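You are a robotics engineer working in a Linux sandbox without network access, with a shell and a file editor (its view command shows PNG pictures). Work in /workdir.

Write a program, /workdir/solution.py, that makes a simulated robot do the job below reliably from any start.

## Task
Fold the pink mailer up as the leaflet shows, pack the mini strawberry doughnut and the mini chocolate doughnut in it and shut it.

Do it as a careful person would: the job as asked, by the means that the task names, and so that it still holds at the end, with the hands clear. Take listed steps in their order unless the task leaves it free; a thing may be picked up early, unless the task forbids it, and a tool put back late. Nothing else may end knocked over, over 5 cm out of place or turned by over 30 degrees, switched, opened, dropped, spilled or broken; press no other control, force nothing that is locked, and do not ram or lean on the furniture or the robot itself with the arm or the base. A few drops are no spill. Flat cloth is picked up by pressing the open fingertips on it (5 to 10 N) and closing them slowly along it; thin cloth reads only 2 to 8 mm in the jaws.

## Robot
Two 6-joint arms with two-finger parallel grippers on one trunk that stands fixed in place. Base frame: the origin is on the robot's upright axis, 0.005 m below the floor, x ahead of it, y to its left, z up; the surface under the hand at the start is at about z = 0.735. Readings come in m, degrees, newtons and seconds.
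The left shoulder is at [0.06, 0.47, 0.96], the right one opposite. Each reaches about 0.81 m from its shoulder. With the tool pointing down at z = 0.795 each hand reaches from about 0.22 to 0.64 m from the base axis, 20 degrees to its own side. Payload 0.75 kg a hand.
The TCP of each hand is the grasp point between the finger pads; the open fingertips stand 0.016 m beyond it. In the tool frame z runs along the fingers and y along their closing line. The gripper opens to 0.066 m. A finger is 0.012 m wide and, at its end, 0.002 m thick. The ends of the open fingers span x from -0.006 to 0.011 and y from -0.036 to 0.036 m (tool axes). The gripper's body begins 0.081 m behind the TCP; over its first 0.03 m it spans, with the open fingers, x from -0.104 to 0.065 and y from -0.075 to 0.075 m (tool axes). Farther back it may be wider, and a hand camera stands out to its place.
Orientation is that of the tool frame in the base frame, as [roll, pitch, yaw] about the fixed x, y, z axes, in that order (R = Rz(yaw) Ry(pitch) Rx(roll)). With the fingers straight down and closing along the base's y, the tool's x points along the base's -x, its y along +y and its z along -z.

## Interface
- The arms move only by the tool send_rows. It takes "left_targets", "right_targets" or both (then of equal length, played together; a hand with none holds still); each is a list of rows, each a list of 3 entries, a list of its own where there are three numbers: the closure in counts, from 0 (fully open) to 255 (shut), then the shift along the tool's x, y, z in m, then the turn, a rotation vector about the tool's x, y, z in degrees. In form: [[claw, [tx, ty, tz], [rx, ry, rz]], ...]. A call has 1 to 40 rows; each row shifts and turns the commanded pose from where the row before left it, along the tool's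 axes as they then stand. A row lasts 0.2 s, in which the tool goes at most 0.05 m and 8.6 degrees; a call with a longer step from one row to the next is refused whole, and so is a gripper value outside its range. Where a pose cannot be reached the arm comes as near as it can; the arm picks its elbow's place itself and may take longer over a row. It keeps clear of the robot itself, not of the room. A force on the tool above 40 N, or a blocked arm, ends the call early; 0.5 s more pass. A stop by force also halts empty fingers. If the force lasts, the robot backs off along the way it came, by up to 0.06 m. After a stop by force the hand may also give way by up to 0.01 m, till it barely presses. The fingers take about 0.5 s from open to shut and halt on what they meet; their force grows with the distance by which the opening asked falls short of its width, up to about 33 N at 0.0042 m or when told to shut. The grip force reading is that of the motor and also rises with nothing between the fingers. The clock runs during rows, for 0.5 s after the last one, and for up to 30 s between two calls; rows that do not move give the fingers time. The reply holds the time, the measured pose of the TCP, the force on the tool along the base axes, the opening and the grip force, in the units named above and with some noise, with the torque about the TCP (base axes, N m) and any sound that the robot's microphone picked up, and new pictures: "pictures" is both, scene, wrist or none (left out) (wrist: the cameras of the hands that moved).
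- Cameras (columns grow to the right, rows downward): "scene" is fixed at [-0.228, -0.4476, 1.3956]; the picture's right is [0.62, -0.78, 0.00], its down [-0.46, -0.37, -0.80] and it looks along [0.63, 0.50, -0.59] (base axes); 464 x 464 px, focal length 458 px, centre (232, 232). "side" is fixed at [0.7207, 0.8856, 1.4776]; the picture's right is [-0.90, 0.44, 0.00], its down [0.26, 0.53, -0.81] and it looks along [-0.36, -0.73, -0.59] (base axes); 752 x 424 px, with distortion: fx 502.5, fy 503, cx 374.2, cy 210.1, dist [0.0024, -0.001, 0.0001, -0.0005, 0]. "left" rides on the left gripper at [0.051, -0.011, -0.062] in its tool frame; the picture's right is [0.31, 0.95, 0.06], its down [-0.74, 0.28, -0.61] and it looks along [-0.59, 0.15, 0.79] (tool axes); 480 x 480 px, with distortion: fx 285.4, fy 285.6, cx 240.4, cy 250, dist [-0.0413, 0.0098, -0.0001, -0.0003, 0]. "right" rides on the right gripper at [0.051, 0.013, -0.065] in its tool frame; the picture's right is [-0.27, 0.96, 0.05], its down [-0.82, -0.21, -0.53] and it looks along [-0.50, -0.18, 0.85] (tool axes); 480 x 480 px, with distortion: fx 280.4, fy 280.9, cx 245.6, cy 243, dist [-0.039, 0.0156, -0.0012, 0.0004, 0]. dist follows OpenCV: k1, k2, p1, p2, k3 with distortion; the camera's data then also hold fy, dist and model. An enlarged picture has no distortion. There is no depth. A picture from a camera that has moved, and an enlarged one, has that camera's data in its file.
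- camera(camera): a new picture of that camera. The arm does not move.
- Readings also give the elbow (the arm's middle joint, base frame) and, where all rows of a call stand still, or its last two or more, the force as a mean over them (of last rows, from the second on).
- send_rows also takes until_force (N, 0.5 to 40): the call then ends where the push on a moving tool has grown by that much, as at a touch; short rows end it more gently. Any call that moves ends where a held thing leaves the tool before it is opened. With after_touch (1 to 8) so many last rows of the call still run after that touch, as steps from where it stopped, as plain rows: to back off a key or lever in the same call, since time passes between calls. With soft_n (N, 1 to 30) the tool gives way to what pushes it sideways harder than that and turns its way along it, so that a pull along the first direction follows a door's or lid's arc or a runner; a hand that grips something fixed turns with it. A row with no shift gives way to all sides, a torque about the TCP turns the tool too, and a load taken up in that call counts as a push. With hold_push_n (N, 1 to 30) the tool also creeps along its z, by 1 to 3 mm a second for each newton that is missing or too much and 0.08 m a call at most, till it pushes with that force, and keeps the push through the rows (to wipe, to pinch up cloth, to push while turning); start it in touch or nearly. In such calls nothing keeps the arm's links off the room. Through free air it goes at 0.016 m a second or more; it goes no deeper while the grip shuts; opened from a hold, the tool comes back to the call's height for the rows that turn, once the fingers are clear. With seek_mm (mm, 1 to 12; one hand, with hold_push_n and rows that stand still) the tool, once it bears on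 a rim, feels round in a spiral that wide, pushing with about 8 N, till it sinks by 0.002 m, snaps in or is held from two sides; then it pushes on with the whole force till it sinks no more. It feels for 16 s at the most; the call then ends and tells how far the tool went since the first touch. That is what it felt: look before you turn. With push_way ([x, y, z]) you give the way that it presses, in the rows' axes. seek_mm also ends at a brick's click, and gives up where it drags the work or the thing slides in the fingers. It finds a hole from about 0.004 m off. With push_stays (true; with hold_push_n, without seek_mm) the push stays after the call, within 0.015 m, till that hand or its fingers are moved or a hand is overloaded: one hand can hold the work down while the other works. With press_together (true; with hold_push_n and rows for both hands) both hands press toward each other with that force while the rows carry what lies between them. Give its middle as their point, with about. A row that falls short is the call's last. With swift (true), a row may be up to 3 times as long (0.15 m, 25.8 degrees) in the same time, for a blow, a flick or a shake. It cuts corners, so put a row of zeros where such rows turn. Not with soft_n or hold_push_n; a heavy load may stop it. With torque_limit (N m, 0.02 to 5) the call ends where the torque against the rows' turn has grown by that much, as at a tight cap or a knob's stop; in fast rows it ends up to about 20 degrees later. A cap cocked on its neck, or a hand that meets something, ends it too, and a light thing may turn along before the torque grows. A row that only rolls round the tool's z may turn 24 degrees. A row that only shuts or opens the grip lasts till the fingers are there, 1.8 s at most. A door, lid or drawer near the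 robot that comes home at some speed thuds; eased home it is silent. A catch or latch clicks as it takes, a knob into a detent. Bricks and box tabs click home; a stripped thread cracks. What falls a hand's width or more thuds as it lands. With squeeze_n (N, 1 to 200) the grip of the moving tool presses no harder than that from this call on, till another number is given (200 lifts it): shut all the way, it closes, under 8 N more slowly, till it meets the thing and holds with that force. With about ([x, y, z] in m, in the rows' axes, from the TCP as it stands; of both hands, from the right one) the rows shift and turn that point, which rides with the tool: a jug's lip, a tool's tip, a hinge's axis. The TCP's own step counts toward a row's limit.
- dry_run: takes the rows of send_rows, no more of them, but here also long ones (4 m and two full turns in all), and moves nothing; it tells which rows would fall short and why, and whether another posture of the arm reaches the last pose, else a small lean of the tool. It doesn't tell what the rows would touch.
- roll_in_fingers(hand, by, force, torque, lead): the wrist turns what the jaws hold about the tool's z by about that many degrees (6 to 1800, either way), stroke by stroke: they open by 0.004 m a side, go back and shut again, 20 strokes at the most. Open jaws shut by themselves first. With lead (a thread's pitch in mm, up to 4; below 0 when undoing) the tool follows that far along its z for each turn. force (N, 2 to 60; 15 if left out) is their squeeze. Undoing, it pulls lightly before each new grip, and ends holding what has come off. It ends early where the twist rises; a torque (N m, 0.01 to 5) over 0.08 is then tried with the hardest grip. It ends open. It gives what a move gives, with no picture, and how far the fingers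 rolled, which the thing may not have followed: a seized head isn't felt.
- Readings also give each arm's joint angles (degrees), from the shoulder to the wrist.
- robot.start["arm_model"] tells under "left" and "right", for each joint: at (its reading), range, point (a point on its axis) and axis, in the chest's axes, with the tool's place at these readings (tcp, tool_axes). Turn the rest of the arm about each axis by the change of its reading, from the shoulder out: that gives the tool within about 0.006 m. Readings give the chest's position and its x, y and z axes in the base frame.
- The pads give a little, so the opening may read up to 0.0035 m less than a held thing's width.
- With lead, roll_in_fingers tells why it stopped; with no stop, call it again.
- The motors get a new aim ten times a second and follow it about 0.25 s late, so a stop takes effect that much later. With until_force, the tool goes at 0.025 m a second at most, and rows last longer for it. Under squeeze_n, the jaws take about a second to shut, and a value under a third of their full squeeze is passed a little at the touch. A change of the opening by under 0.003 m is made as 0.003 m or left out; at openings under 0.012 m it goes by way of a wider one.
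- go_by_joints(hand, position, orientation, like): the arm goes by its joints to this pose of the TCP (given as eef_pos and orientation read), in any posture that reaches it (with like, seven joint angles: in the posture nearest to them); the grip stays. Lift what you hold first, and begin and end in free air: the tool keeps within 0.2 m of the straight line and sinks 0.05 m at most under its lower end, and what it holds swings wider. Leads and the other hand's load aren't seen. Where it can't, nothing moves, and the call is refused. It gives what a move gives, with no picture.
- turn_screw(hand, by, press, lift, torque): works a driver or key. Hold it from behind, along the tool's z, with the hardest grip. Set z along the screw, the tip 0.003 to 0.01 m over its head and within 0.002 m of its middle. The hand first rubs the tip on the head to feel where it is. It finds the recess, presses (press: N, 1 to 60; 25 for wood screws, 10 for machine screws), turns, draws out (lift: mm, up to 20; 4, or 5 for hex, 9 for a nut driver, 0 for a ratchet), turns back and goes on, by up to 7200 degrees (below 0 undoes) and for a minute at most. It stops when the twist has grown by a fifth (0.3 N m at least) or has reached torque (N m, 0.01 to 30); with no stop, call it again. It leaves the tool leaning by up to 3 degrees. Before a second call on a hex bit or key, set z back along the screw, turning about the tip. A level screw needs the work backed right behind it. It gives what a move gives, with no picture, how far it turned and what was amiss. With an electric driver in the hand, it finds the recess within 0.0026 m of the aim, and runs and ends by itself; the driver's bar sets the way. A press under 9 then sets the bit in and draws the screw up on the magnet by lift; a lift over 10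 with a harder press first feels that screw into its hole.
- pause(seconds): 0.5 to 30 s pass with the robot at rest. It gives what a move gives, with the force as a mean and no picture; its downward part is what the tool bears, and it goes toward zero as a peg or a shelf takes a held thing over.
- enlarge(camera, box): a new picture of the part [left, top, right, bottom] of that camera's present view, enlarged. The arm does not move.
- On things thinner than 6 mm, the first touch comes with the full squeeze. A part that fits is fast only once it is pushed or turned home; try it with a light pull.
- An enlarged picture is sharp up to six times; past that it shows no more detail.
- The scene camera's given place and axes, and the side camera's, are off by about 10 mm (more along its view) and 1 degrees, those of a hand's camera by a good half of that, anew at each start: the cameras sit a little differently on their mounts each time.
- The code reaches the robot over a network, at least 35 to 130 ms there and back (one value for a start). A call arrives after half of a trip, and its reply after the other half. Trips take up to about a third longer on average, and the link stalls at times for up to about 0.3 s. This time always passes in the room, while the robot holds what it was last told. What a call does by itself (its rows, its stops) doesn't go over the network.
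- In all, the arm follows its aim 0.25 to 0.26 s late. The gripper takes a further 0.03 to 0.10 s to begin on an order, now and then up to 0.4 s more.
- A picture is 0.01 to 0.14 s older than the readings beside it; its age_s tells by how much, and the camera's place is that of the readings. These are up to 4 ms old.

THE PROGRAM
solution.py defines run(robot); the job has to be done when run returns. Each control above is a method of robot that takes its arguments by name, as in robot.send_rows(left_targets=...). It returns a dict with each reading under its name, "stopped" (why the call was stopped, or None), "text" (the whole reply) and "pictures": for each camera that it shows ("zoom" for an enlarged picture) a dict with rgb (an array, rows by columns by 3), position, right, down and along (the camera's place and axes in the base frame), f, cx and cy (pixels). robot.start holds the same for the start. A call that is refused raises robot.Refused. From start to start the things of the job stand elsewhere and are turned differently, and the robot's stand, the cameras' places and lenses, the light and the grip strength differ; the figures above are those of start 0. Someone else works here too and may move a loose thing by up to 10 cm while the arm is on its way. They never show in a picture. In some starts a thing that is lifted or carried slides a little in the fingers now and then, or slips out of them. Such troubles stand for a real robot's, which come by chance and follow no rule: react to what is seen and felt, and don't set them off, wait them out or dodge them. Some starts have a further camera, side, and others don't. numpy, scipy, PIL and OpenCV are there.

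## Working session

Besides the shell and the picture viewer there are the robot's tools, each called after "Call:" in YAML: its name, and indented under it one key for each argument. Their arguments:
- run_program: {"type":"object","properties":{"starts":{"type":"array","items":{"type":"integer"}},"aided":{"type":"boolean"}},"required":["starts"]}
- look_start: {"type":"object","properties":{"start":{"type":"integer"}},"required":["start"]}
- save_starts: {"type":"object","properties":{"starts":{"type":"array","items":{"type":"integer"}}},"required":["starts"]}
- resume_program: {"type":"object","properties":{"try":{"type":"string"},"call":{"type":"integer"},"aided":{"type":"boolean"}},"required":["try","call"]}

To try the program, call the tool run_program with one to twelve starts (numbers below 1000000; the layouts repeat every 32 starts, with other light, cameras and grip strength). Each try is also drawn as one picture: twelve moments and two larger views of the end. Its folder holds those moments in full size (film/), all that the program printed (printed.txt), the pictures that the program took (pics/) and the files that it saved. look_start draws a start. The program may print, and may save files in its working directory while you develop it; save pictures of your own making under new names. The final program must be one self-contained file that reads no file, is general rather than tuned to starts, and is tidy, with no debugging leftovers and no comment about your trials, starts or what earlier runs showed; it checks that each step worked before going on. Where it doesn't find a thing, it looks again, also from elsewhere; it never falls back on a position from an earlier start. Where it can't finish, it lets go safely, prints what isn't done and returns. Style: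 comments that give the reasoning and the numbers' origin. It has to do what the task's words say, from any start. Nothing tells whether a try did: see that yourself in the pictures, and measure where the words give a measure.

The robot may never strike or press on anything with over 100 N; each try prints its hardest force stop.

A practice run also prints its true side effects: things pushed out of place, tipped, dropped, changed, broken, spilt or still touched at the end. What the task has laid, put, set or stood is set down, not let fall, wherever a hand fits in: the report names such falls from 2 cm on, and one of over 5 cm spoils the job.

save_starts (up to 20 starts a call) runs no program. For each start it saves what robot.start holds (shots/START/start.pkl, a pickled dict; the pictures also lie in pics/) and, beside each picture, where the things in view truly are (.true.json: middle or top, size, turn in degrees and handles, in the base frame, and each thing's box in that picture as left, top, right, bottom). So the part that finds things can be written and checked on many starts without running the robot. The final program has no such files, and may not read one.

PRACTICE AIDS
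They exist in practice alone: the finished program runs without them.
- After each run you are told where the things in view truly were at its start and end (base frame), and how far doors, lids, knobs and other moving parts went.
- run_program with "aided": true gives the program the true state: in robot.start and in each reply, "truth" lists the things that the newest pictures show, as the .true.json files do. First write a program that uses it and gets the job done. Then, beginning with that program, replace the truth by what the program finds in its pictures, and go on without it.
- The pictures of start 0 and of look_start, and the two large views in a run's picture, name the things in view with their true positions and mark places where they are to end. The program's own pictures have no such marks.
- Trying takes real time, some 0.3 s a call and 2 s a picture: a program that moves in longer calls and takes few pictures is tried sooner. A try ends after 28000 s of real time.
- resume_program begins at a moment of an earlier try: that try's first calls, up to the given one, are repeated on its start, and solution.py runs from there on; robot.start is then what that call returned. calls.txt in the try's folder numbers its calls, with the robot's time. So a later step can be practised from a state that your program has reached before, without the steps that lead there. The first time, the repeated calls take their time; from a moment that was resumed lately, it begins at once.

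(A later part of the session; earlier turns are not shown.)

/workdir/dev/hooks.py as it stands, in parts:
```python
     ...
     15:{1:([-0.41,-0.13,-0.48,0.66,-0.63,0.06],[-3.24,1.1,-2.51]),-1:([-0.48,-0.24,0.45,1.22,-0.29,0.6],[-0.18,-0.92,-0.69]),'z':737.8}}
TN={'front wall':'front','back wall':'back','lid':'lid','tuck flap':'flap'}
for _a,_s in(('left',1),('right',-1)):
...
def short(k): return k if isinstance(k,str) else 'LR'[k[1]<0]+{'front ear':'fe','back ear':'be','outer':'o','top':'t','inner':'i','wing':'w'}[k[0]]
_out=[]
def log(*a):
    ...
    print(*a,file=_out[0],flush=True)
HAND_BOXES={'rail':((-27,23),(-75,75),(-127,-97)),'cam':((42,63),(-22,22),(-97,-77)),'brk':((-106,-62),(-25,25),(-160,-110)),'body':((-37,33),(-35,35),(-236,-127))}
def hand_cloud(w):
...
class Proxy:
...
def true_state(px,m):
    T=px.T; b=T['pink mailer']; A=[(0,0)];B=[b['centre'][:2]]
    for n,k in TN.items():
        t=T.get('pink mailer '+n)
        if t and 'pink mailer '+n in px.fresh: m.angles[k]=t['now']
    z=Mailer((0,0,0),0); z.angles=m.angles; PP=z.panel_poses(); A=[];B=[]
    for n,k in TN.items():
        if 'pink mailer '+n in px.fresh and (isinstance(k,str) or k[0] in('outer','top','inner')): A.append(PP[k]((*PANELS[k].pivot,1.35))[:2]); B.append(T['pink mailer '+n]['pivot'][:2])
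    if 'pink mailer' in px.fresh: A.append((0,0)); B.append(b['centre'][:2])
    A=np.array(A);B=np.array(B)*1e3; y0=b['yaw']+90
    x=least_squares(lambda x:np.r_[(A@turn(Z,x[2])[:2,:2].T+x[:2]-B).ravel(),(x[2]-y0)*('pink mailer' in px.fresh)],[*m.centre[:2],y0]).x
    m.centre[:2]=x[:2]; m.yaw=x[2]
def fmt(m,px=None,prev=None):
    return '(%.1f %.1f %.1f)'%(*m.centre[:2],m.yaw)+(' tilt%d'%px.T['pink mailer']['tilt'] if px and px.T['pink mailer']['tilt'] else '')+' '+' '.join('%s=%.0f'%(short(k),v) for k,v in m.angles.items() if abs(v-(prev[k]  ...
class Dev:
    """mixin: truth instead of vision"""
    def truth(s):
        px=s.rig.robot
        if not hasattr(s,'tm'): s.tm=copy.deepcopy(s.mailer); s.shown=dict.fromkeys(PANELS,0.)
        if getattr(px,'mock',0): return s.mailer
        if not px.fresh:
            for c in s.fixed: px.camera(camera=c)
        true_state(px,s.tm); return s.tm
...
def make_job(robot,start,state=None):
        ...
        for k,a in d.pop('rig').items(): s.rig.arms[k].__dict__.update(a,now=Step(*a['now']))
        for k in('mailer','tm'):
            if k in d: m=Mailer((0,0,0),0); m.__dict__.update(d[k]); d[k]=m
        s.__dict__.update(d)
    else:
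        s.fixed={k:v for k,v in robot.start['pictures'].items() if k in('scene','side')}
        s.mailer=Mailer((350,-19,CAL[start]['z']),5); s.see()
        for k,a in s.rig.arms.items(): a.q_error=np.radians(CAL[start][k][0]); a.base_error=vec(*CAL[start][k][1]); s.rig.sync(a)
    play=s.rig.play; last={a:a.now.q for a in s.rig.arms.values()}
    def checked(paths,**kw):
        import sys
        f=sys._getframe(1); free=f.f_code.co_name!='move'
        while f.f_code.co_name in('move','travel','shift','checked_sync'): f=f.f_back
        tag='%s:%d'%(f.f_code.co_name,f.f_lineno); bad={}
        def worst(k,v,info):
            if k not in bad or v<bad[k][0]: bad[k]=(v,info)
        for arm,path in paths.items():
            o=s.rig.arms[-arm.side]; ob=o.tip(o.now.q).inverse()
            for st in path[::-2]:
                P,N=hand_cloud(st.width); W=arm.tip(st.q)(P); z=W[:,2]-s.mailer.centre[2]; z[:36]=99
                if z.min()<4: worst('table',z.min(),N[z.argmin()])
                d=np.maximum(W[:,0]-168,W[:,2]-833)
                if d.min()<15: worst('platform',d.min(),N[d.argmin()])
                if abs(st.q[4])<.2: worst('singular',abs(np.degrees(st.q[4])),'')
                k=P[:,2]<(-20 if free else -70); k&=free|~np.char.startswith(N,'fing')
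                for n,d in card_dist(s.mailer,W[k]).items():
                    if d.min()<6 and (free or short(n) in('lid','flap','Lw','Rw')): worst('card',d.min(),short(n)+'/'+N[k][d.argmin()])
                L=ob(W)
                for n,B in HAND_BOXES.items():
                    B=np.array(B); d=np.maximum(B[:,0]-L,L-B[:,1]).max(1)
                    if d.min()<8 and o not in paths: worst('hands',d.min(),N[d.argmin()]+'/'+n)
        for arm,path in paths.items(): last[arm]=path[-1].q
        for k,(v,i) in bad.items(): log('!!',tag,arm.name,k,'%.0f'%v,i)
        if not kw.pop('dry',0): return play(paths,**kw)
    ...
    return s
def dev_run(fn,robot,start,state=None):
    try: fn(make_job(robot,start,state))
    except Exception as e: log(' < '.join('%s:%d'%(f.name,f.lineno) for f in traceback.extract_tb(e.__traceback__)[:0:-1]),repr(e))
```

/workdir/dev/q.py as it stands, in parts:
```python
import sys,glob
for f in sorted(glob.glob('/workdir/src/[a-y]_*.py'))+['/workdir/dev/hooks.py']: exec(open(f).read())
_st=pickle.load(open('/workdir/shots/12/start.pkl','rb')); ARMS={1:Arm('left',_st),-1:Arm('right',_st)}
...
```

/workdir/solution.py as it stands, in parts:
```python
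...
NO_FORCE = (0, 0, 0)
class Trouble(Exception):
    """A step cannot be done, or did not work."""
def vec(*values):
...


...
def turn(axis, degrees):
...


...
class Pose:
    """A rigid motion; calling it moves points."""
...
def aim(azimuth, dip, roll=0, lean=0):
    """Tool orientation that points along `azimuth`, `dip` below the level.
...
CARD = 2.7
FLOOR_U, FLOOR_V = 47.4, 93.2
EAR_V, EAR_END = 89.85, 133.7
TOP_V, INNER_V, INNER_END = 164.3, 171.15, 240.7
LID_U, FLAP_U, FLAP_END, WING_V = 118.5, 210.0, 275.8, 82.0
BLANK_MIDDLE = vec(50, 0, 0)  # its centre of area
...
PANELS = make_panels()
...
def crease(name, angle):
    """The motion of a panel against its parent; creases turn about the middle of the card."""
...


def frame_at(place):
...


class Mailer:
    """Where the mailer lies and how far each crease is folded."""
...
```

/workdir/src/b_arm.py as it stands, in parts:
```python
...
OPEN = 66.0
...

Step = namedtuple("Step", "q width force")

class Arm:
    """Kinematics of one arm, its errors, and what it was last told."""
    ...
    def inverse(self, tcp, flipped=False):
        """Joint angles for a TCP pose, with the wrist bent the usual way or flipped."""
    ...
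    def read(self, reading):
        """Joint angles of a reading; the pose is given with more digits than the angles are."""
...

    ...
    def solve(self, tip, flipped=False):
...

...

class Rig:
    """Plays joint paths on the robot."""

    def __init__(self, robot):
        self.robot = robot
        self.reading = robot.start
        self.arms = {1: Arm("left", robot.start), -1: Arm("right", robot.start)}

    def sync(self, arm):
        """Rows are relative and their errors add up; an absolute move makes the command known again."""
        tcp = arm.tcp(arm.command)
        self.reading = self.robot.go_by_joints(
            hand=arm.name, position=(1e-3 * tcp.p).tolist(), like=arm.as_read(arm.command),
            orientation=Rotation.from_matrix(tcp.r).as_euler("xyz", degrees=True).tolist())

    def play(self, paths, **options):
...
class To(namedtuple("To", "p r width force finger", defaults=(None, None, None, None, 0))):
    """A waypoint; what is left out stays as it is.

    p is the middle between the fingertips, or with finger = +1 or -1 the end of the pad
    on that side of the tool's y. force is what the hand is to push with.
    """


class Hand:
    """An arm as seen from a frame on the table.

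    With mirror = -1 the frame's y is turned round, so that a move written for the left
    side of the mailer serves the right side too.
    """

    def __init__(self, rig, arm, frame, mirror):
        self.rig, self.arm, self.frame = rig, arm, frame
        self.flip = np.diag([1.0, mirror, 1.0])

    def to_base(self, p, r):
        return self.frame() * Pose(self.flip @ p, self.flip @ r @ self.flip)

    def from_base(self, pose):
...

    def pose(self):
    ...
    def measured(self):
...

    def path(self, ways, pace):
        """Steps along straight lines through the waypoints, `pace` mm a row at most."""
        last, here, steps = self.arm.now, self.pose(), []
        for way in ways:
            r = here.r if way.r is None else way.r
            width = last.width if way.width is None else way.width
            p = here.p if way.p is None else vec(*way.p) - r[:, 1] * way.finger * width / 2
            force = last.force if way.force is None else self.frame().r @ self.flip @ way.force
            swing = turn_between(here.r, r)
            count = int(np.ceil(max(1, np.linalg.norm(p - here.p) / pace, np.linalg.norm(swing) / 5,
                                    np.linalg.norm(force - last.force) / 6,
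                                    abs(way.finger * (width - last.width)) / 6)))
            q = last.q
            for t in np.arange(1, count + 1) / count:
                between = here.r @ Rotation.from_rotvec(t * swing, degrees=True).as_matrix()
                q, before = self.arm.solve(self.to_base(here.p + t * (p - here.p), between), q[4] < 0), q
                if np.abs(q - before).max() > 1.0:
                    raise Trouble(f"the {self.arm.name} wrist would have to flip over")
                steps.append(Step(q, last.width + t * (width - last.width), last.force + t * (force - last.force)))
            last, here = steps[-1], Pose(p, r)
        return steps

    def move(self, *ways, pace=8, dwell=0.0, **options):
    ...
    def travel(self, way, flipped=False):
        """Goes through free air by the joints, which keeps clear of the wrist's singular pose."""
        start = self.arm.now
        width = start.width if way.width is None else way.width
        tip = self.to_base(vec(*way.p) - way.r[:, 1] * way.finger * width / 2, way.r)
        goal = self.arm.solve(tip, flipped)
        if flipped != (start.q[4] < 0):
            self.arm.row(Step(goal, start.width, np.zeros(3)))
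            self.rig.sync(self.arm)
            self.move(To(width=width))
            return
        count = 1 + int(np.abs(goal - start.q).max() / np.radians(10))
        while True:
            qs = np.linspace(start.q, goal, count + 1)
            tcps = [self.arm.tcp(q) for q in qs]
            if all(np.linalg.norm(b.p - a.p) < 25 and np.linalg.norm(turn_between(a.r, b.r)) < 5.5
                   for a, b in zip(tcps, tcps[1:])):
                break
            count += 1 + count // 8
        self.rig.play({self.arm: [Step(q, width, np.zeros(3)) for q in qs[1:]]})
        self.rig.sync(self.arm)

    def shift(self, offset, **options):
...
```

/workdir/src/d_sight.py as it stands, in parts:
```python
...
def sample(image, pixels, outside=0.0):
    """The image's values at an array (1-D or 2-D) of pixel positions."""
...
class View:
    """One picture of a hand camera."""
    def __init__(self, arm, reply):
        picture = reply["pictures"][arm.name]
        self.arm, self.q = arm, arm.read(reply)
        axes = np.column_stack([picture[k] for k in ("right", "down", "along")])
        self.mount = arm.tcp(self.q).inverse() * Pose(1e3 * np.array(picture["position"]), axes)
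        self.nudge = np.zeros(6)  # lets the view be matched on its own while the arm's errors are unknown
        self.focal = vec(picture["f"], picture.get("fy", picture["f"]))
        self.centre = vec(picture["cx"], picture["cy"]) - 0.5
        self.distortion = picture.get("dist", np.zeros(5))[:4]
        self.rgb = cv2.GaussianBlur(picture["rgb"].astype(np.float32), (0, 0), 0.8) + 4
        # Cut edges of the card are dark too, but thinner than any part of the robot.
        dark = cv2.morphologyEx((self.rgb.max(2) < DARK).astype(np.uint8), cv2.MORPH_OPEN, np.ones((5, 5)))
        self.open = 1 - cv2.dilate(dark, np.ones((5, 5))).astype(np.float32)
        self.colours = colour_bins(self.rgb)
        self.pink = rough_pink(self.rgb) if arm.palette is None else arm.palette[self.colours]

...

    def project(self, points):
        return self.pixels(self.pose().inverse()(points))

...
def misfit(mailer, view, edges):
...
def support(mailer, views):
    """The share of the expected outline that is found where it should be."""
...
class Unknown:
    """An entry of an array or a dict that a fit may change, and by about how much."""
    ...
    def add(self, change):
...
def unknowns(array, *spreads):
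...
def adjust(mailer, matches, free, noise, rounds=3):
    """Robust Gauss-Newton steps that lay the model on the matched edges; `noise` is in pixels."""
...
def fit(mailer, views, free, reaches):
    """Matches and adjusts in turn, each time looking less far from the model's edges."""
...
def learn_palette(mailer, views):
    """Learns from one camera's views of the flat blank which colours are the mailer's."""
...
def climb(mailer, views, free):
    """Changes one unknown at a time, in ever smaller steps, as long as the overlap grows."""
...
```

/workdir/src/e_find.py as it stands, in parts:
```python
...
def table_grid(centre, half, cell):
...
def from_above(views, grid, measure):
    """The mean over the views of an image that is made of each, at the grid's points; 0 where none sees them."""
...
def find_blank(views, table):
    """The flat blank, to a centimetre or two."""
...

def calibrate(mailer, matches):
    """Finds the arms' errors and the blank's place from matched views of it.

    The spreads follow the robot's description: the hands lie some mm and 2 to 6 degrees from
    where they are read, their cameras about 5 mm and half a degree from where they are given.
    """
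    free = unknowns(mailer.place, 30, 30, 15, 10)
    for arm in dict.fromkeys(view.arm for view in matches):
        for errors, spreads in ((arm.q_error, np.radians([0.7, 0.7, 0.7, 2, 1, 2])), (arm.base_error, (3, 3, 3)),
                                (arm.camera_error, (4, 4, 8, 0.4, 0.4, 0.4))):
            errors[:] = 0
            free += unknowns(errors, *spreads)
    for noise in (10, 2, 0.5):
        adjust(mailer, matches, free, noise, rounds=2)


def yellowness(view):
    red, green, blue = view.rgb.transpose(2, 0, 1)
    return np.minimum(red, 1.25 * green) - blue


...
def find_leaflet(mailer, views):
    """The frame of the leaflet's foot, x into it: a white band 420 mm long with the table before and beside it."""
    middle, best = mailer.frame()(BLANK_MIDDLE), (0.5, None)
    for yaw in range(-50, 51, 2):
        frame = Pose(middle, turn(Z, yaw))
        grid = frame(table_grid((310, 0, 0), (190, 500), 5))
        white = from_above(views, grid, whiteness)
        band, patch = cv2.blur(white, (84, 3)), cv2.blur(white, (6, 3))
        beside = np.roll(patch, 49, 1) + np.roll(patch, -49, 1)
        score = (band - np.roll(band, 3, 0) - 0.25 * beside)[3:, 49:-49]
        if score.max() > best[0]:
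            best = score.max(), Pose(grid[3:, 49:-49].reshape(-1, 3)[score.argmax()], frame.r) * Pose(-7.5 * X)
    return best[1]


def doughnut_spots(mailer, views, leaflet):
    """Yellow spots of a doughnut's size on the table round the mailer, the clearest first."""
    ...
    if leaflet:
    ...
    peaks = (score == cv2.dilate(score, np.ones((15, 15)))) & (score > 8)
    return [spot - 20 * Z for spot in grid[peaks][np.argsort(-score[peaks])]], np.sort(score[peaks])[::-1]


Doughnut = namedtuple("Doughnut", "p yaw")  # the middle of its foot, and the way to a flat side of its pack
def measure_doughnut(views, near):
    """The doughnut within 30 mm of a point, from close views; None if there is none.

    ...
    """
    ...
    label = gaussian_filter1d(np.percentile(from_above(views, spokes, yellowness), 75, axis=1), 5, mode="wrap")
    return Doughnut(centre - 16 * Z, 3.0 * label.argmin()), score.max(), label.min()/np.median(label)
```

View /workdir/pics/m.png

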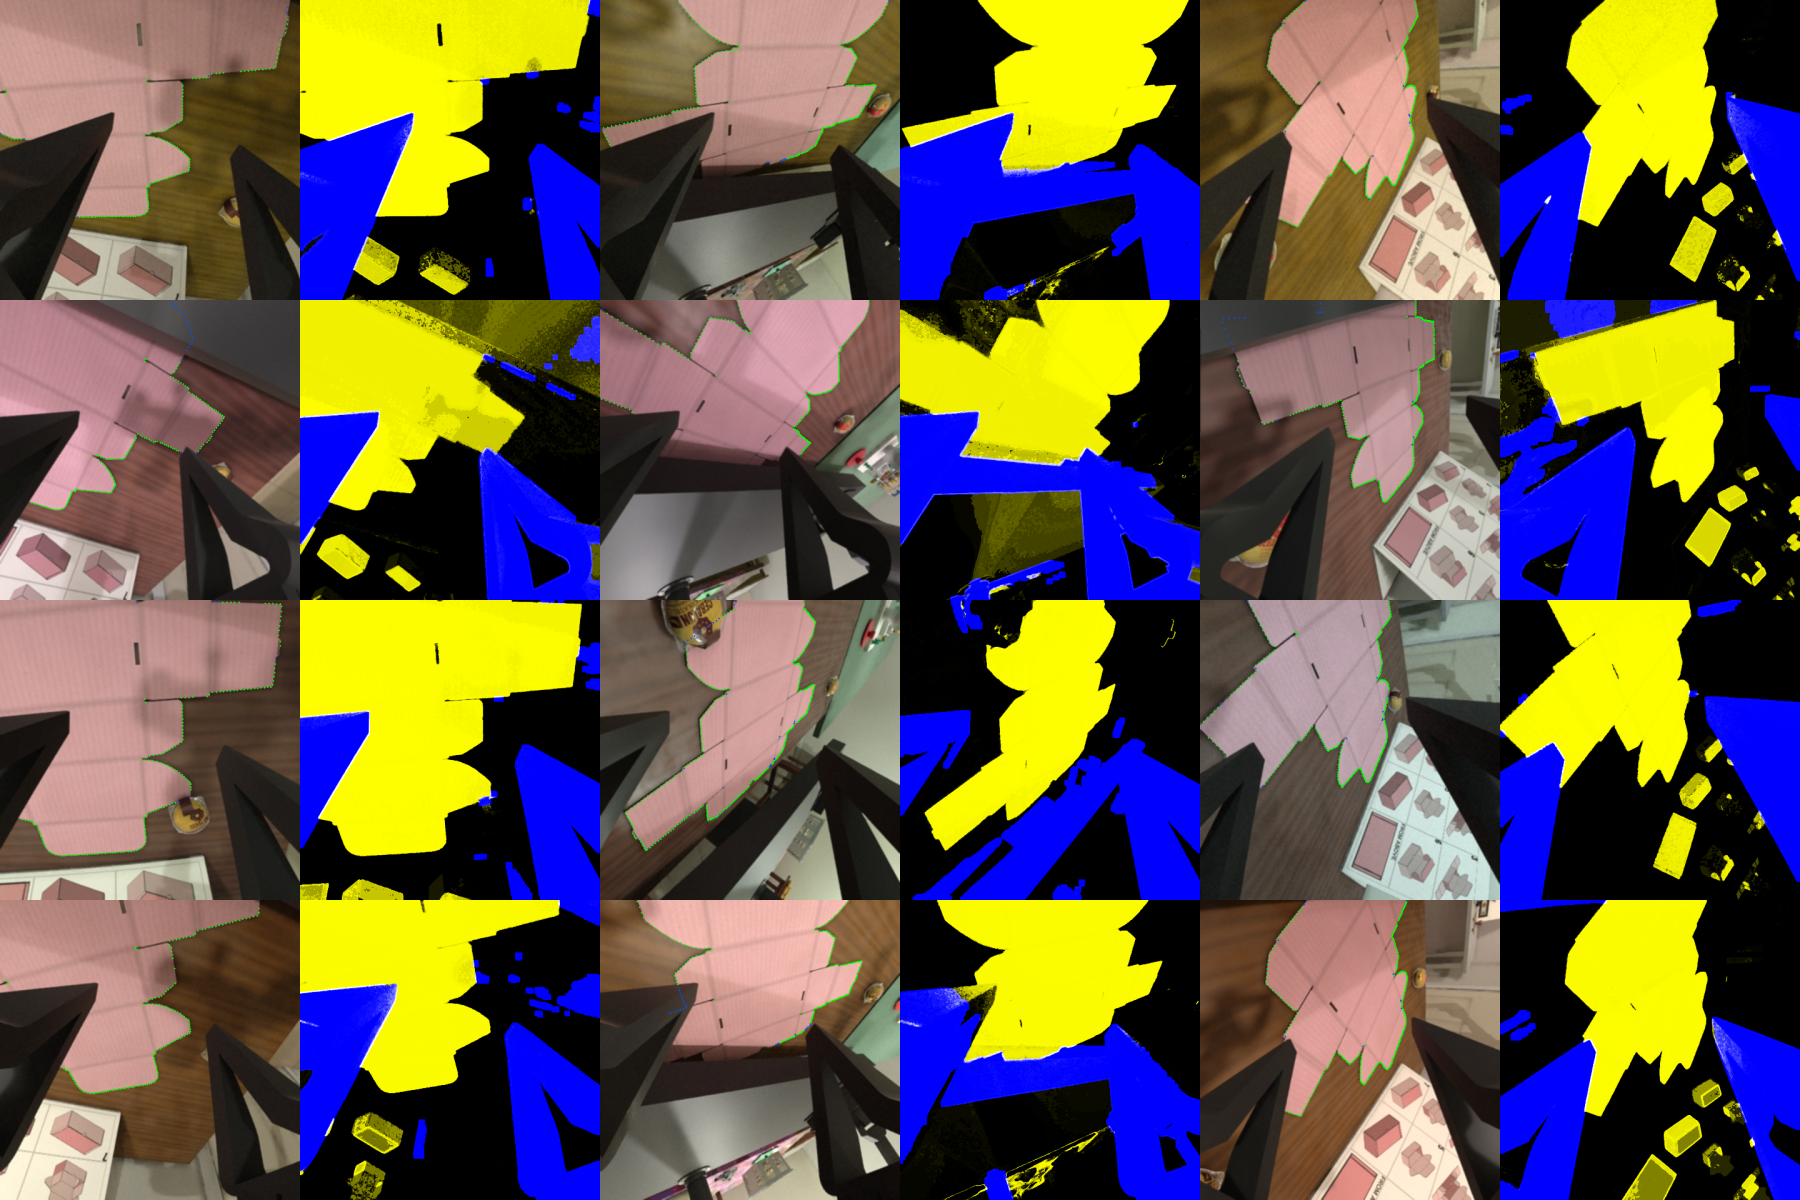

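```bash
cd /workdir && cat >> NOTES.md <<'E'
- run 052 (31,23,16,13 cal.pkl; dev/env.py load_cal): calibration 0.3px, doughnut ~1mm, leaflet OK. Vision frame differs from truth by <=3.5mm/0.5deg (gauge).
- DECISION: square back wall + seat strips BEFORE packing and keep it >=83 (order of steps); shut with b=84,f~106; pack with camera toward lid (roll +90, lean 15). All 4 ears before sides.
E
python3 - <<'E'
p='/workdir/src/b_arm.py'; s=open(p).read()
s=s.replace('''Step = namedtuple(''','''# The hand as boxes, from the fingertips: fingers, rail, camera, bracket, body.
HAND_BOXES = (((-5, 5), (-8, 8), (-20, 0)), ((-27, 23), (-75, 75), (-127, -97)), ((42, 63), (-22, 22), (-97, -77)),
              ((-106, -62), (-25, 25), (-160, -110)), ((-37, 33), (-35, 35), (-236, -127)))
HAND_POINTS = np.vstack([np.stack(np.meshgrid(*[np.linspace(*span, 4) for span in box]), -1).reshape(-1, 3)
                         for box in HAND_BOXES])
# The hand camera's place, from the fingertips, and the middle of the part of its view that the fingers leave free.
CAMERA, SIGHT = vec(49, 0, -80), vec(-0.42, 0, 0.9)
# The plate that carries the arms overhangs the table: its front, underside and top.
PLATE_FRONT, PLATE_LOW, PLATE_TOP = 168, 785, 833

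Step = namedtuple(''')
s=s.replace('''class Rig:
''','''def leaflet_gap(leaflet, points):
    """How far points are from the leaflet, an A3 sheet that leans back by 27 degrees."""
    x, y, z = leaflet.inverse()(points).T
    return np.max([0.45 * z - 0.89 * x, np.abs(y) - 210, z - 265], axis=0)


class Rig:
''').replace('''        self.arms = {1: Arm("left", robot.start), -1: Arm("right", robot.start)}
''','''        self.arms = {1: Arm("left", robot.start), -1: Arm("right", robot.start)}
        self.leaflet = None

    def room(self, tip):
        """How far a hand at this pose keeps from the robot's plate and from the leaflet."""
        points = tip(HAND_POINTS)
        gap = np.maximum(points[:, 0] - PLATE_FRONT, points[:, 2] - PLATE_TOP).min()
        return min(gap, leaflet_gap(self.leaflet, points).min()) if self.leaflet else gap
''')
s=s.replace('''    def path(self, ways, pace):''','''    def solve(self, p, r, flipped, margin=0):
        tip = self.to_base(p, r)
        if self.rig.room(tip) < margin:
            raise Trouble(f"the {self.arm.name} hand has no room at {tip.p.round()}")
        return self.arm.solve(tip, flipped)

    def can(self, way, flipped=False):
        """Whether the hand reaches a waypoint with some room to spare."""
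        try:
            self.solve(way.middle(way.r, way.width or 0), way.r, flipped, margin=8)
        except Trouble:
            return False
        return True

    def path(self, ways, pace):''')
s=s.replace("p = here.p if way.p is None else vec(*way.p) - r[:, 1] * way.finger * width / 2","p = here.p if way.p is None else way.middle(r, width)")
s=s.replace("self.arm.solve(self.to_base(here.p + t * (p - here.p), between), q[4] < 0), q","self.solve(here.p + t * (p - here.p), between, q[4] < 0), q")
s=s.replace('''        tip = self.to_base(vec(*way.p) - way.r[:, 1] * way.finger * width / 2, way.r)
        goal = self.arm.solve(tip, flipped)
''','''        goal = self.solve(way.middle(way.r, width), way.r, flipped)
''')
s=s.replace('''force is what the hand is to push with.
    """
''','''force is what the hand is to push with.
    """

    def middle(self, r, width):
        return vec(*self.p) - r[:, 1] * self.finger * width / 2

    def back(self, distance, width=None):
        """The same pose drawn back along the fingers, without the push."""
        return self._replace(p=vec(*self.p) - distance * self.r[:, 2], force=NO_FORCE,
                             width=self.width if width is None else width)


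def sighting(target, azimuth, dip, distance, roll=0):
    """The waypoint from which the hand camera sees a point from that far."""
    r = aim(azimuth, dip, roll)
    return To(vec(*target) - r @ (CAMERA + distance * SIGHT), r, OPEN)
''')
open(p,'w').write(s)

p='/workdir/src/d_sight.py'; s=open(p).read()
s=s.replace('''        self.open = 1 - cv2.dilate(dark, np.ones((5, 5))).astype(np.float32)
''','''        self.open = 1 - cv2.dilate(dark | self.plate(), np.ones((5, 5))).astype(np.float32)
''').replace('''    def project(self, points):''','''    def plate(self):
        """The pixels that the robot's plate may hide, which is too light to be told by its colour."""
        camera, (rows, columns) = self.pose(), np.indices(self.rgb.shape[:2], np.float32)
        rays = np.dstack([(np.dstack([columns, rows]) - self.centre) / self.focal, np.ones_like(rows)]) @ camera.r.T
        run = rays[..., 0] / np.maximum(-rays[..., 2], 1e-3)
        ahead = np.minimum(*[run * max(camera.p[2] - z, 0) for z in (PLATE_LOW, PLATE_TOP)])
        return camera.p[0] + ahead < PLATE_FRONT + 12

    def project(self, points):''')
open(p,'w').write(s)

p='/workdir/src/e_find.py'; s=open(p).read()
s=s.replace('''    for yaw in range(-50, 51, 2):
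        frame = Pose(middle, turn(Z, yaw))
        grid = frame(table_grid((310, 0, 0), (190, 500), 5))
        white = from_above(views, grid, whiteness)
''','''    table = from_above(views, table_grid(middle, (700, 700), 5), whiteness)
    for yaw in range(-50, 51, 2):
        frame = Pose(middle, turn(Z, yaw))
        grid = frame(table_grid((310, 0, 0), (190, 500), 5))
        white = sample(table, (grid - middle + 700)[..., 1::-1] / 5)
''').replace(", np.sort(score[peaks])[::-1]","").replace('''    return Doughnut(centre - 16 * Z, 3.0 * label.argmin()), score.max(), label.min()/np.median(label)
''','''    return Doughnut(centre - 16 * Z, 3.0 * label.argmin()) if score.max() > 0.3 else None
''')
open(p,'w').write(s)
E
cat > src/f_bench.py <<'E'


# ---------------------------------------------------------------- looking and letting go

TABLE_GUESS = 735  # from the robot's description; the true height comes with the calibration
# Views of the whole table from above the leaflet's top: fingertip place and azimuth, for the left hand.
SURVEY = (((300, 260, 290), 0), ((330, 200, 290), -50), ((330, 400, 290), -30))
WIDER_SURVEY = (((380, 330, 290), 30), ((250, 150, 300), -20), ((420, 300, 290), -90))
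# Views of the blank that between them turn every joint as far as the work will.
CALIBRATION = (((0, 60, 0), -90, 100, 330), ((0, 0, 0), -40, 85, 330), ((0, 100, 0), 0, 100, 260),
               ((60, 60, 0), -90, 85, 250, -90), ((40, 0, 0), -90, 55, 300, -90), ((30, 0, 0), -90, 65, 330),
               ((0, -80, 0), -90, 75, 260), ((0, 40, 0), -120, 75, 280), ((-30, 30, 0), -80, 60, 300, 90),
               ((-20, 20, 0), -85, 30, 380, 90), ((40, 0, 0), -95, 30, 380, -90))
# Where a free hand waits and watches, and where else it looks from when that is not enough.
WATCH = (sighting((35, 0, 50), -78, 64, 390), sighting((35, 0, 50), -55, 75, 400), sighting((35, 0, 50), -95, 52, 380))


class Bench:
    """Knows where the things are, and keeps that up to date."""

    def __init__(self, robot):
        self.rig = Rig(robot)
        self.mailer = None
        self.at_work = set()  # the arms that are near the things

    def hands(self, side):
        """The hand on that side of the mailer and the other one, seen as if it were the left side."""
        return [Hand(self.rig, self.rig.arms[s], self.mailer.frame, side) for s in (side, -side)]

    def hand_at(self, arm, origin):
        """A hand seen from a point of the table, along the robot's axes, as if it were the left one."""
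        return Hand(self.rig, arm, lambda: Pose(origin), arm.side)

    def picture(self, arm):
        return View(arm, {**self.rig.reading, **self.rig.robot.camera(camera=arm.name)})

    def survey(self, stations):
        """Pictures of the whole table. The first station keeps the hands apart, wherever they start."""
        hands, views = [self.hand_at(arm, TABLE_GUESS * Z) for arm in self.rig.arms.values()], []
        hands.sort(key=lambda hand: hand.pose().p[1])
        for place, azimuth in stations:
            for hand in hands:
                hand.travel(To(place, aim(azimuth, 90), OPEN))
                views.append(self.picture(hand.arm))
        return views

    def find_and_calibrate(self, stations):
        """Finds the blank and the leaflet, and uses the blank's known outline to calibrate both arms."""
        overview = self.survey(stations)
        self.mailer = find_blank(overview, TABLE_GUESS)
        self.rig.leaflet = find_leaflet(self.mailer, overview)
        views = list(overview)
        for arm in self.rig.arms.values():
            hand = self.hand_at(arm, self.mailer.frame()(BLANK_MIDDLE))
            for sight in CALIBRATION:
                way, low = sighting(*sight), sight[2] < 45
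                if hand.can(way, low):
                    hand.travel(way, low)
                    views.append(self.picture(arm))
            self.hand_at(arm, TABLE_GUESS * Z).travel(To(SURVEY[-1][0], aim(SURVEY[-1][1], 90)))
        calibrate(self.mailer, views)
        self.rig.leaflet = find_leaflet(self.mailer, overview) or self.rig.leaflet
        return overview

    def watch(self, arm, station=0):
        x, y, z, _ = self.mailer.place
        hand, way = self.hand_at(arm, vec(np.clip(x, 300, 400), y, z)), WATCH[station]
        if np.linalg.norm(hand.pose().p - way.p) > 15:
            hand.travel(way)

    def approach(self, hand, way, flipped=False):
        """Brings a hand from where it watches to the start of its work."""
        hand.travel(way, flipped)
        self.at_work.add(hand.arm)

    def withdraw(self, hand, width=None):
        """Lets go, backs out along the fingers and goes to watch."""
        hand = self.hands(hand.arm.side)[0]
        hand.move(To(force=NO_FORCE), To(width=width), dwell=0.4)
        here = hand.pose()
        out = To(here.p, here.r).back(70)
        aside = To((min(out.p[0], 60), max(out.p[1], 230), max(out.p[2], 130)), here.r)
        hand.move(out, pace=15)
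        hand.move(aside if hand.can(aside, hand.arm.now.q[4] < 0) else To(out.p + 60 * Z), pace=25)
        self.at_work.discard(hand.arm)
        self.watch(hand.arm)

    def see(self, *unsure):
        """Measures the mailer's place and creases anew; the creases named may be far from what is expected."""
        views = []
        for station in range(len(WATCH)):
            for arm in self.rig.arms.values():
                if arm not in self.at_work:
                    self.watch(arm, station)
                    views.append(self.picture(arm))
            if refit(self.mailer, views, unsure):
                return
        raise Trouble("the mailer is not seen as it should be")

    def find_doughnuts(self, count, overview=None):
        """The doughnuts that lie on the table."""
        for stations in (SURVEY, WIDER_SURVEY + SURVEY):
            spots = doughnut_spots(self.mailer, overview or self.survey(stations), self.rig.leaflet)
            found, overview = [], None
            for spot in spots[:count + 2]:
                doughnut = self.look_at_doughnut(spot)
                self.watch(self.nearer_arm(spot))
                if doughnut and all(np.linalg.norm(doughnut.p - other.p) > 40 for other in found):
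                    found.append(doughnut)
                if len(found) == count:
                    return found
        raise Trouble("a doughnut is not found")

    def nearer_arm(self, point):
        return self.rig.arms[1 if self.mailer.frame().inverse()(point)[1] > 0 else -1]

    def look_at_doughnut(self, near):
        """Measures a doughnut from two sides; the hand stays above it."""
        hand, views = self.hand_at(self.nearer_arm(near), near), []
        for azimuth, dip in ((-20, 95), (-80, 95), (-20, 70), (-60, 70), (-40, 55)):
            way = sighting((0, 0, 16), azimuth, dip, 215)
            if len(views) < 2 and hand.can(way):
                hand.travel(way)
                views.append(self.picture(hand.arm))
        return measure_doughnut(views, near) if views else None
E
cat > src/g_job.py <<'E'


# ---------------------------------------------------------------- the job
# Every move is written for the mailer's left side: "near" is the hand on that side, "far" the other.

WALL_SENSE = {"back": 1, "front": -1}
HOLDS = ((-20, -30, aim(90, 55, -90)), (-20, -10, aim(90, 75, -90, -20)), (-20, -10, aim(115, 80, -90, -22)),
         (-10, 10, aim(65, 85, -90, -22)), (-20, -35, aim(70, 45, -90)))


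def wall_grip(wall, angle, press=2.0):
    """A grip on a wall from the side, over its flat ear, with the hand 28 degrees up in the wall's plane."""
    sense, fold = WALL_SENSE[wall], crease(wall, angle)
    return To(fold((sense * (FLOOR_U + 58), 76.5 + 2.5 * sense, CARD / 2)),
              fold.r @ aim(-90 - 28 * sense, 0, -90 * sense), 0, -press * Z)


def scoop(wall, angle, v=88, z=0):
    """The lower finger of the open hand under a wall; the hand rolls with the wall as far as the table lets it."""
    sense, fold = WALL_SENSE[wall], crease(wall, angle)
    azimuth = -90 if wall == "back" else np.interp(angle, (0, 60), (-105, -90))
    r = aim(azimuth, np.interp(angle, (0, 45, 90), (28, 20, 22)), sense * (0.65 * angle - 90))
    return To(fold((sense * (FLOOR_U + 55), v, z)), r, OPEN, fold.r @ Z * min(angle / 8, 2.6), sense)


def over_ear(wall):
    return To((WALL_SENSE[wall] * 80, 150, 70), aim(-90, 85, -90), 30, finger=1)


def lid_pose(back, lid):
    return crease("back", back) * crease("lid", lid)


class Job(Bench):

    def grip(self, hand, way, what):
        """Shuts the jaws on the card; they read 1.7 mm or more on it and 0 beside it."""
        hand.move(way, dwell=0.8)
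        if hand.width() < 0.8:
            raise Trouble(f"the grip on the {what} missed")

    # ------------------------------------------------------------ front and back wall

    def hold_floor(self, far, wall):
        for u, v, r in HOLDS if wall == "back" else [(5, -10, aim(90, 70, -90))]:
            way = To((u, v, CARD + 5 * abs(r[2, 0]) + 1.5 * abs(r[2, 1])), r, 0)
            above = way._replace(p=(u, v, 90))
            if far.can(way) and far.can(above):
                self.approach(far, above)
                far.move(To(way.p + 15 * Z), pace=15)
                far.move(way, To(force=-14 * Z), pace=3)
                return
        raise Trouble("there is no room to hold the blank down")

    def lift_ear(self, near, wall, push):
        """Presses a pad on the ear's edge and takes it up by friction; it springs back to about 20 degrees."""
        start, edge = over_ear(wall), vec(WALL_SENSE[wall] * 80, EAR_END, 0)
        bite, arc = edge - 2 * Y, [crease((wall + " ear", 1), angle) for angle in range(7, 64, 7)]
        self.approach(near, start)
        near.move(start._replace(p=edge + (0, 8, 8)))
        near.move(To(edge + 5 * Y, force=-2 * Z, finger=1), To(edge + Y, finger=1),
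                  To(bite, force=(0, -push, -2), finger=1), To(), To(),
                  *[To(fold(bite), force=fold.r @ Y * -push, finger=1) for fold in arc], pace=12)
        near.shift((0, 25, 12))
        self.withdraw(near)

    def scoop_wall(self, wall, side):
        """Raises a flat wall: a finger slides under its lifted ear, takes the wall up, and the jaws shut on it."""
        near, far = self.hands(side)
        ear = wall + " ear", side
        self.hold_floor(far, wall)
        self.see()
        for push in (5, 6.5, 8):
            if self.mailer.angles[ear] < 12:
                self.lift_ear(near, wall, push)
                self.mailer.angles[ear] = 18
                self.see(ear)
        if self.mailer.angles[ear] < 12:
            raise Trouble(f"the {wall} wall's ear does not come up")
        self.approach(near, scoop(wall, 0, 205, 70), flipped=True)
        near.move(scoop(wall, 0, 145, 12), pace=15)
        near.move(scoop(wall, 0, 142, 2), scoop(wall, 0, 93, 2), *[scoop(wall, a) for a in (10, 20, 30)], pace=4.5)
        grip, top = wall_grip(wall, 68), scoop(wall, 68)
        near.move(scoop(wall, 45), scoop(wall, 58), *[top._replace(p=grip.p, r=grip.r, width=w) for w in (OPEN, 8)])
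        self.mailer.angles.update({wall: 68, ear: 0})
        self.grip(near, grip, wall + " wall")
        far.shift(20 * Z)
        self.withdraw(far)

    def take_wall(self, wall, side):
        """Ends with the near hand gripping the wall."""
        near, angle = self.hands(side)[0], self.mailer.angles[wall]
        if angle < 25:
            self.scoop_wall(wall, side)
        else:
            grip = wall_grip(wall, max(angle, 50))
            self.approach(near, grip.back(150, 60), flipped=True)
            near.move(grip.back(0, 60))
            self.grip(near, grip, wall + " wall")
        return near

    def turn_wall(self, near, wall, angle, press=2.0, dwell=0.0):
        start, self.mailer.angles[wall] = max(self.mailer.angles[wall], 50), angle
        near.move(*[wall_grip(wall, a, p) for a, p in np.linspace((start, 2), (angle, press), 9)[1:]], dwell=dwell)

    def bring_to(self, place, side):
        """Raises the back wall and drags the blank by it. The wall is left leaning back, out of the way."""
        near = self.take_wall("back", side)
        self.turn_wall(near, "back", 88)
        for self.mailer.place in np.linspace(self.mailer.place, place, 4)[1:]:
            near.move(wall_grip("back", 88))
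        self.turn_wall(near, "back", 50, press=0)
        self.withdraw(near, 40)
        self.see("back")

    def fold_wall(self, wall, side, peak):
        """A crease keeps a little over half of its fold, and more the longer it is held."""
        near = self.take_wall(wall, side)
        self.turn_wall(near, wall, peak, dwell=6)
        self.turn_wall(near, wall, 80, press=0)
        self.withdraw(near, 40)
        self.see(wall)

    # ------------------------------------------------------------ ears and side walls

    def hold_front(self, side):
        """The far hand takes the front wall from above, sets it upright and presses the box on the table."""
        def grip(angle):
            return To(crease("front", angle)((-FLOOR_U - 52, -48, CARD / 2)), aim(90, 55, 0, 90 - angle), 0)

        near, far = self.hands(side)
        if far.arm in self.at_work:
            return
        if near.arm in self.at_work:
            self.withdraw(near, 40)
            self.see()
        way = grip(self.mailer.angles["front"])
        self.approach(far, way.back(110, 40))
        far.move(way.back(0, 40), pace=12)
        self.grip(far, way, "front wall")
        far.move(grip(88)._replace(force=-10 * Z))
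        self.mailer.angles["front"] = 88
        self.see()

    def push_round(self, near, pusher, peak):
        """Folds a standing ear or wing with the shut fingertips; pusher(angle, push) gives their pose."""
        near.move(pusher(0, 0), *[pusher(angle, 1) for angle in np.linspace(10, peak, 13)], pace=6, dwell=5)
        near.move(*[pusher(angle, push) for angle, push in np.linspace((peak, 1), (90, 0), 5)])
        self.withdraw(near)

    def fold_ear(self, wall, side, peak):
        def pusher(angle, push, reach=35, gap=0):
            fold = crease(wall, self.mailer.angles[wall]) * crease((wall + " ear", 1), angle)
            return To(fold((sense * (FLOOR_U + 14), EAR_V + reach, -tip_radius(angle) - gap)),
                      aim(-90 + sense * (5 + angle / 10), 38, -90 * sense), 0, fold.r @ Z * 1.6 * push)

        near, sense = self.hands(side)[0], WALL_SENSE[wall]
        self.hold_front(side)
        outside = pusher(0, 0, 70, 12)
        self.approach(near, outside._replace(p=outside.p + (0, 70, 70)), flipped=True)
        near.move(outside, pusher(0, 0, 50, 10), pusher(0, 0, 35, 8), pace=15)
        self.mailer.angles[wall + " ear", side] = 90
        self.push_round(near, pusher, peak)
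        self.see((wall + " ear", side), "back")

    def roll_side(self, side):
        """Stands a side wall up, rolls it over the ears and drives its tab into the slot."""
        def under(outer, roll, along, dip, width, push):
            top = min(0.85 * roll, 105)
            fold = crease(("outer", 1), outer) * crease(("top", 1), top) * crease(("inner", 1), roll - top)
            return To(fold((0, INNER_V + along, -1)), aim(-90, dip, -90, 18 * (outer > 50)), width, fold.r @ Z * push, -1)

        near, far = self.hands(side)
        self.hold_front(side)
        # The holding hand tips the box by 5 degrees, so that the fingertips get under the flap's end.
        self.approach(near, To((-10, 262, 110), aim(-90, 48, -90), 0))
        near.move(To((-10, 258, 20)), pace=20)
        held = far.pose()
        tipped = Pose((0, -FLOOR_V, 6), turn(X, 5)) * Pose(FLOOR_V * Y) * held
        far.move(To(force=NO_FORCE), To(tipped.p, tipped.r), pace=3)
        near.move(To((-10, 255, 4)), To((-10, 218, 4)))
        far.move(To(held.p, held.r), To(force=-10 * Z), pace=3)
        # One finger pushes the flap up and over while the other passes above it, into the box.
        near.move(*[under(*pose) for pose in (
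            (20, 10, 42, 35, 0, 0), (45, 14, 40, 25, 0, 0), (70, 16, 40, 20, 66, 1), (90, 20, 40, 20, 66, 1),
            (90, 45, 40, 25, 66, 2), (90, 70, 40, 35, 66, 2), (90, 95, 40, 45, 64, 2))])
        near.move(*[under(*pose) for pose in (
            (90, 112, 42, 55, 58, 2), (90, 130, 46, 68, 50, 2), (90, 145, 52, 82, 44, 2), (90, 156, 60, 92, 38, 2))],
                  pace=4)
        self.note('rolled', near)
        # The double wall is pinched at its foot; tilting the pinch shears the inner wall down into the slot.
        near.move(To((0, 95, 12), aim(-90, 92, -90, 18), 34, NO_FORCE, 1), pace=3)
        near.move(*[To((0, 95, 13), width=width, finger=1) for width in (28, 24, 20, 16, 12, 9)], dwell=0.4)
        near.move(To(width=0), dwell=1)
        self.note('pinch', near)
        near.move(To(r=aim(-90, 104, -90, 18), force=-6 * Z), dwell=1)
        self.note('tilt', near)
        near.move(To(r=aim(-90, 92, -90, 18), width=26, force=NO_FORCE), dwell=0.6)
        near.shift(-20 * near.pose().r[:, 2])
        self.mailer.angles.update({("outer", side): 88, ("top", side): 82, ("inner", side): 99})
        self.withdraw(near)
        self.see(("outer", side), ("inner", side))

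    def press_strip(self, side, force, dwell=0.0):
        """Presses on a side wall's top with both fingertips: that seats the tab, and it holds the box."""
        hand, r = self.hands(side)[0], aim(-90, 28, 180)
        self.approach(hand, To((0, 170, 130), r, 55))
        hand.move(To((0, 88, 95)), pace=15)
        hand.move(To((0, 86, 78.5)), To(force=-force * Z), pace=3, dwell=dwell)
        return hand

    def square_up(self, side):
        """Pushes the back wall upright; once the tabs are seated its ears keep it so."""
        def pusher(angle, push, v=65, gap=0):
            fold = crease("back", angle)
            return To(fold((FLOOR_U + 58, v, -5 - gap)), aim(-122, 25, -90), 0, fold.r @ Z * push)

        near, far = self.hands(side)
        self.hold_front(side)
        start = self.mailer.angles["back"]
        outside = pusher(start, 0, 65, 14)
        self.approach(near, outside.back(150), flipped=True)
        near.move(outside, pace=15)
        near.move(pusher(start, 0), *[pusher(angle, 5) for angle in np.linspace(start + 3, 93, 4)], pace=4, dwell=5)
        self.note('squared', near)
        self.mailer.angles["back"] = 87
        near.shift(10 * X)
        self.withdraw(near)
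        self.note('let go')
        self.withdraw(far, 40)
        self.see("back")
        hands = [self.press_strip(s, 13, dwell=3) for s in (side, -side)]
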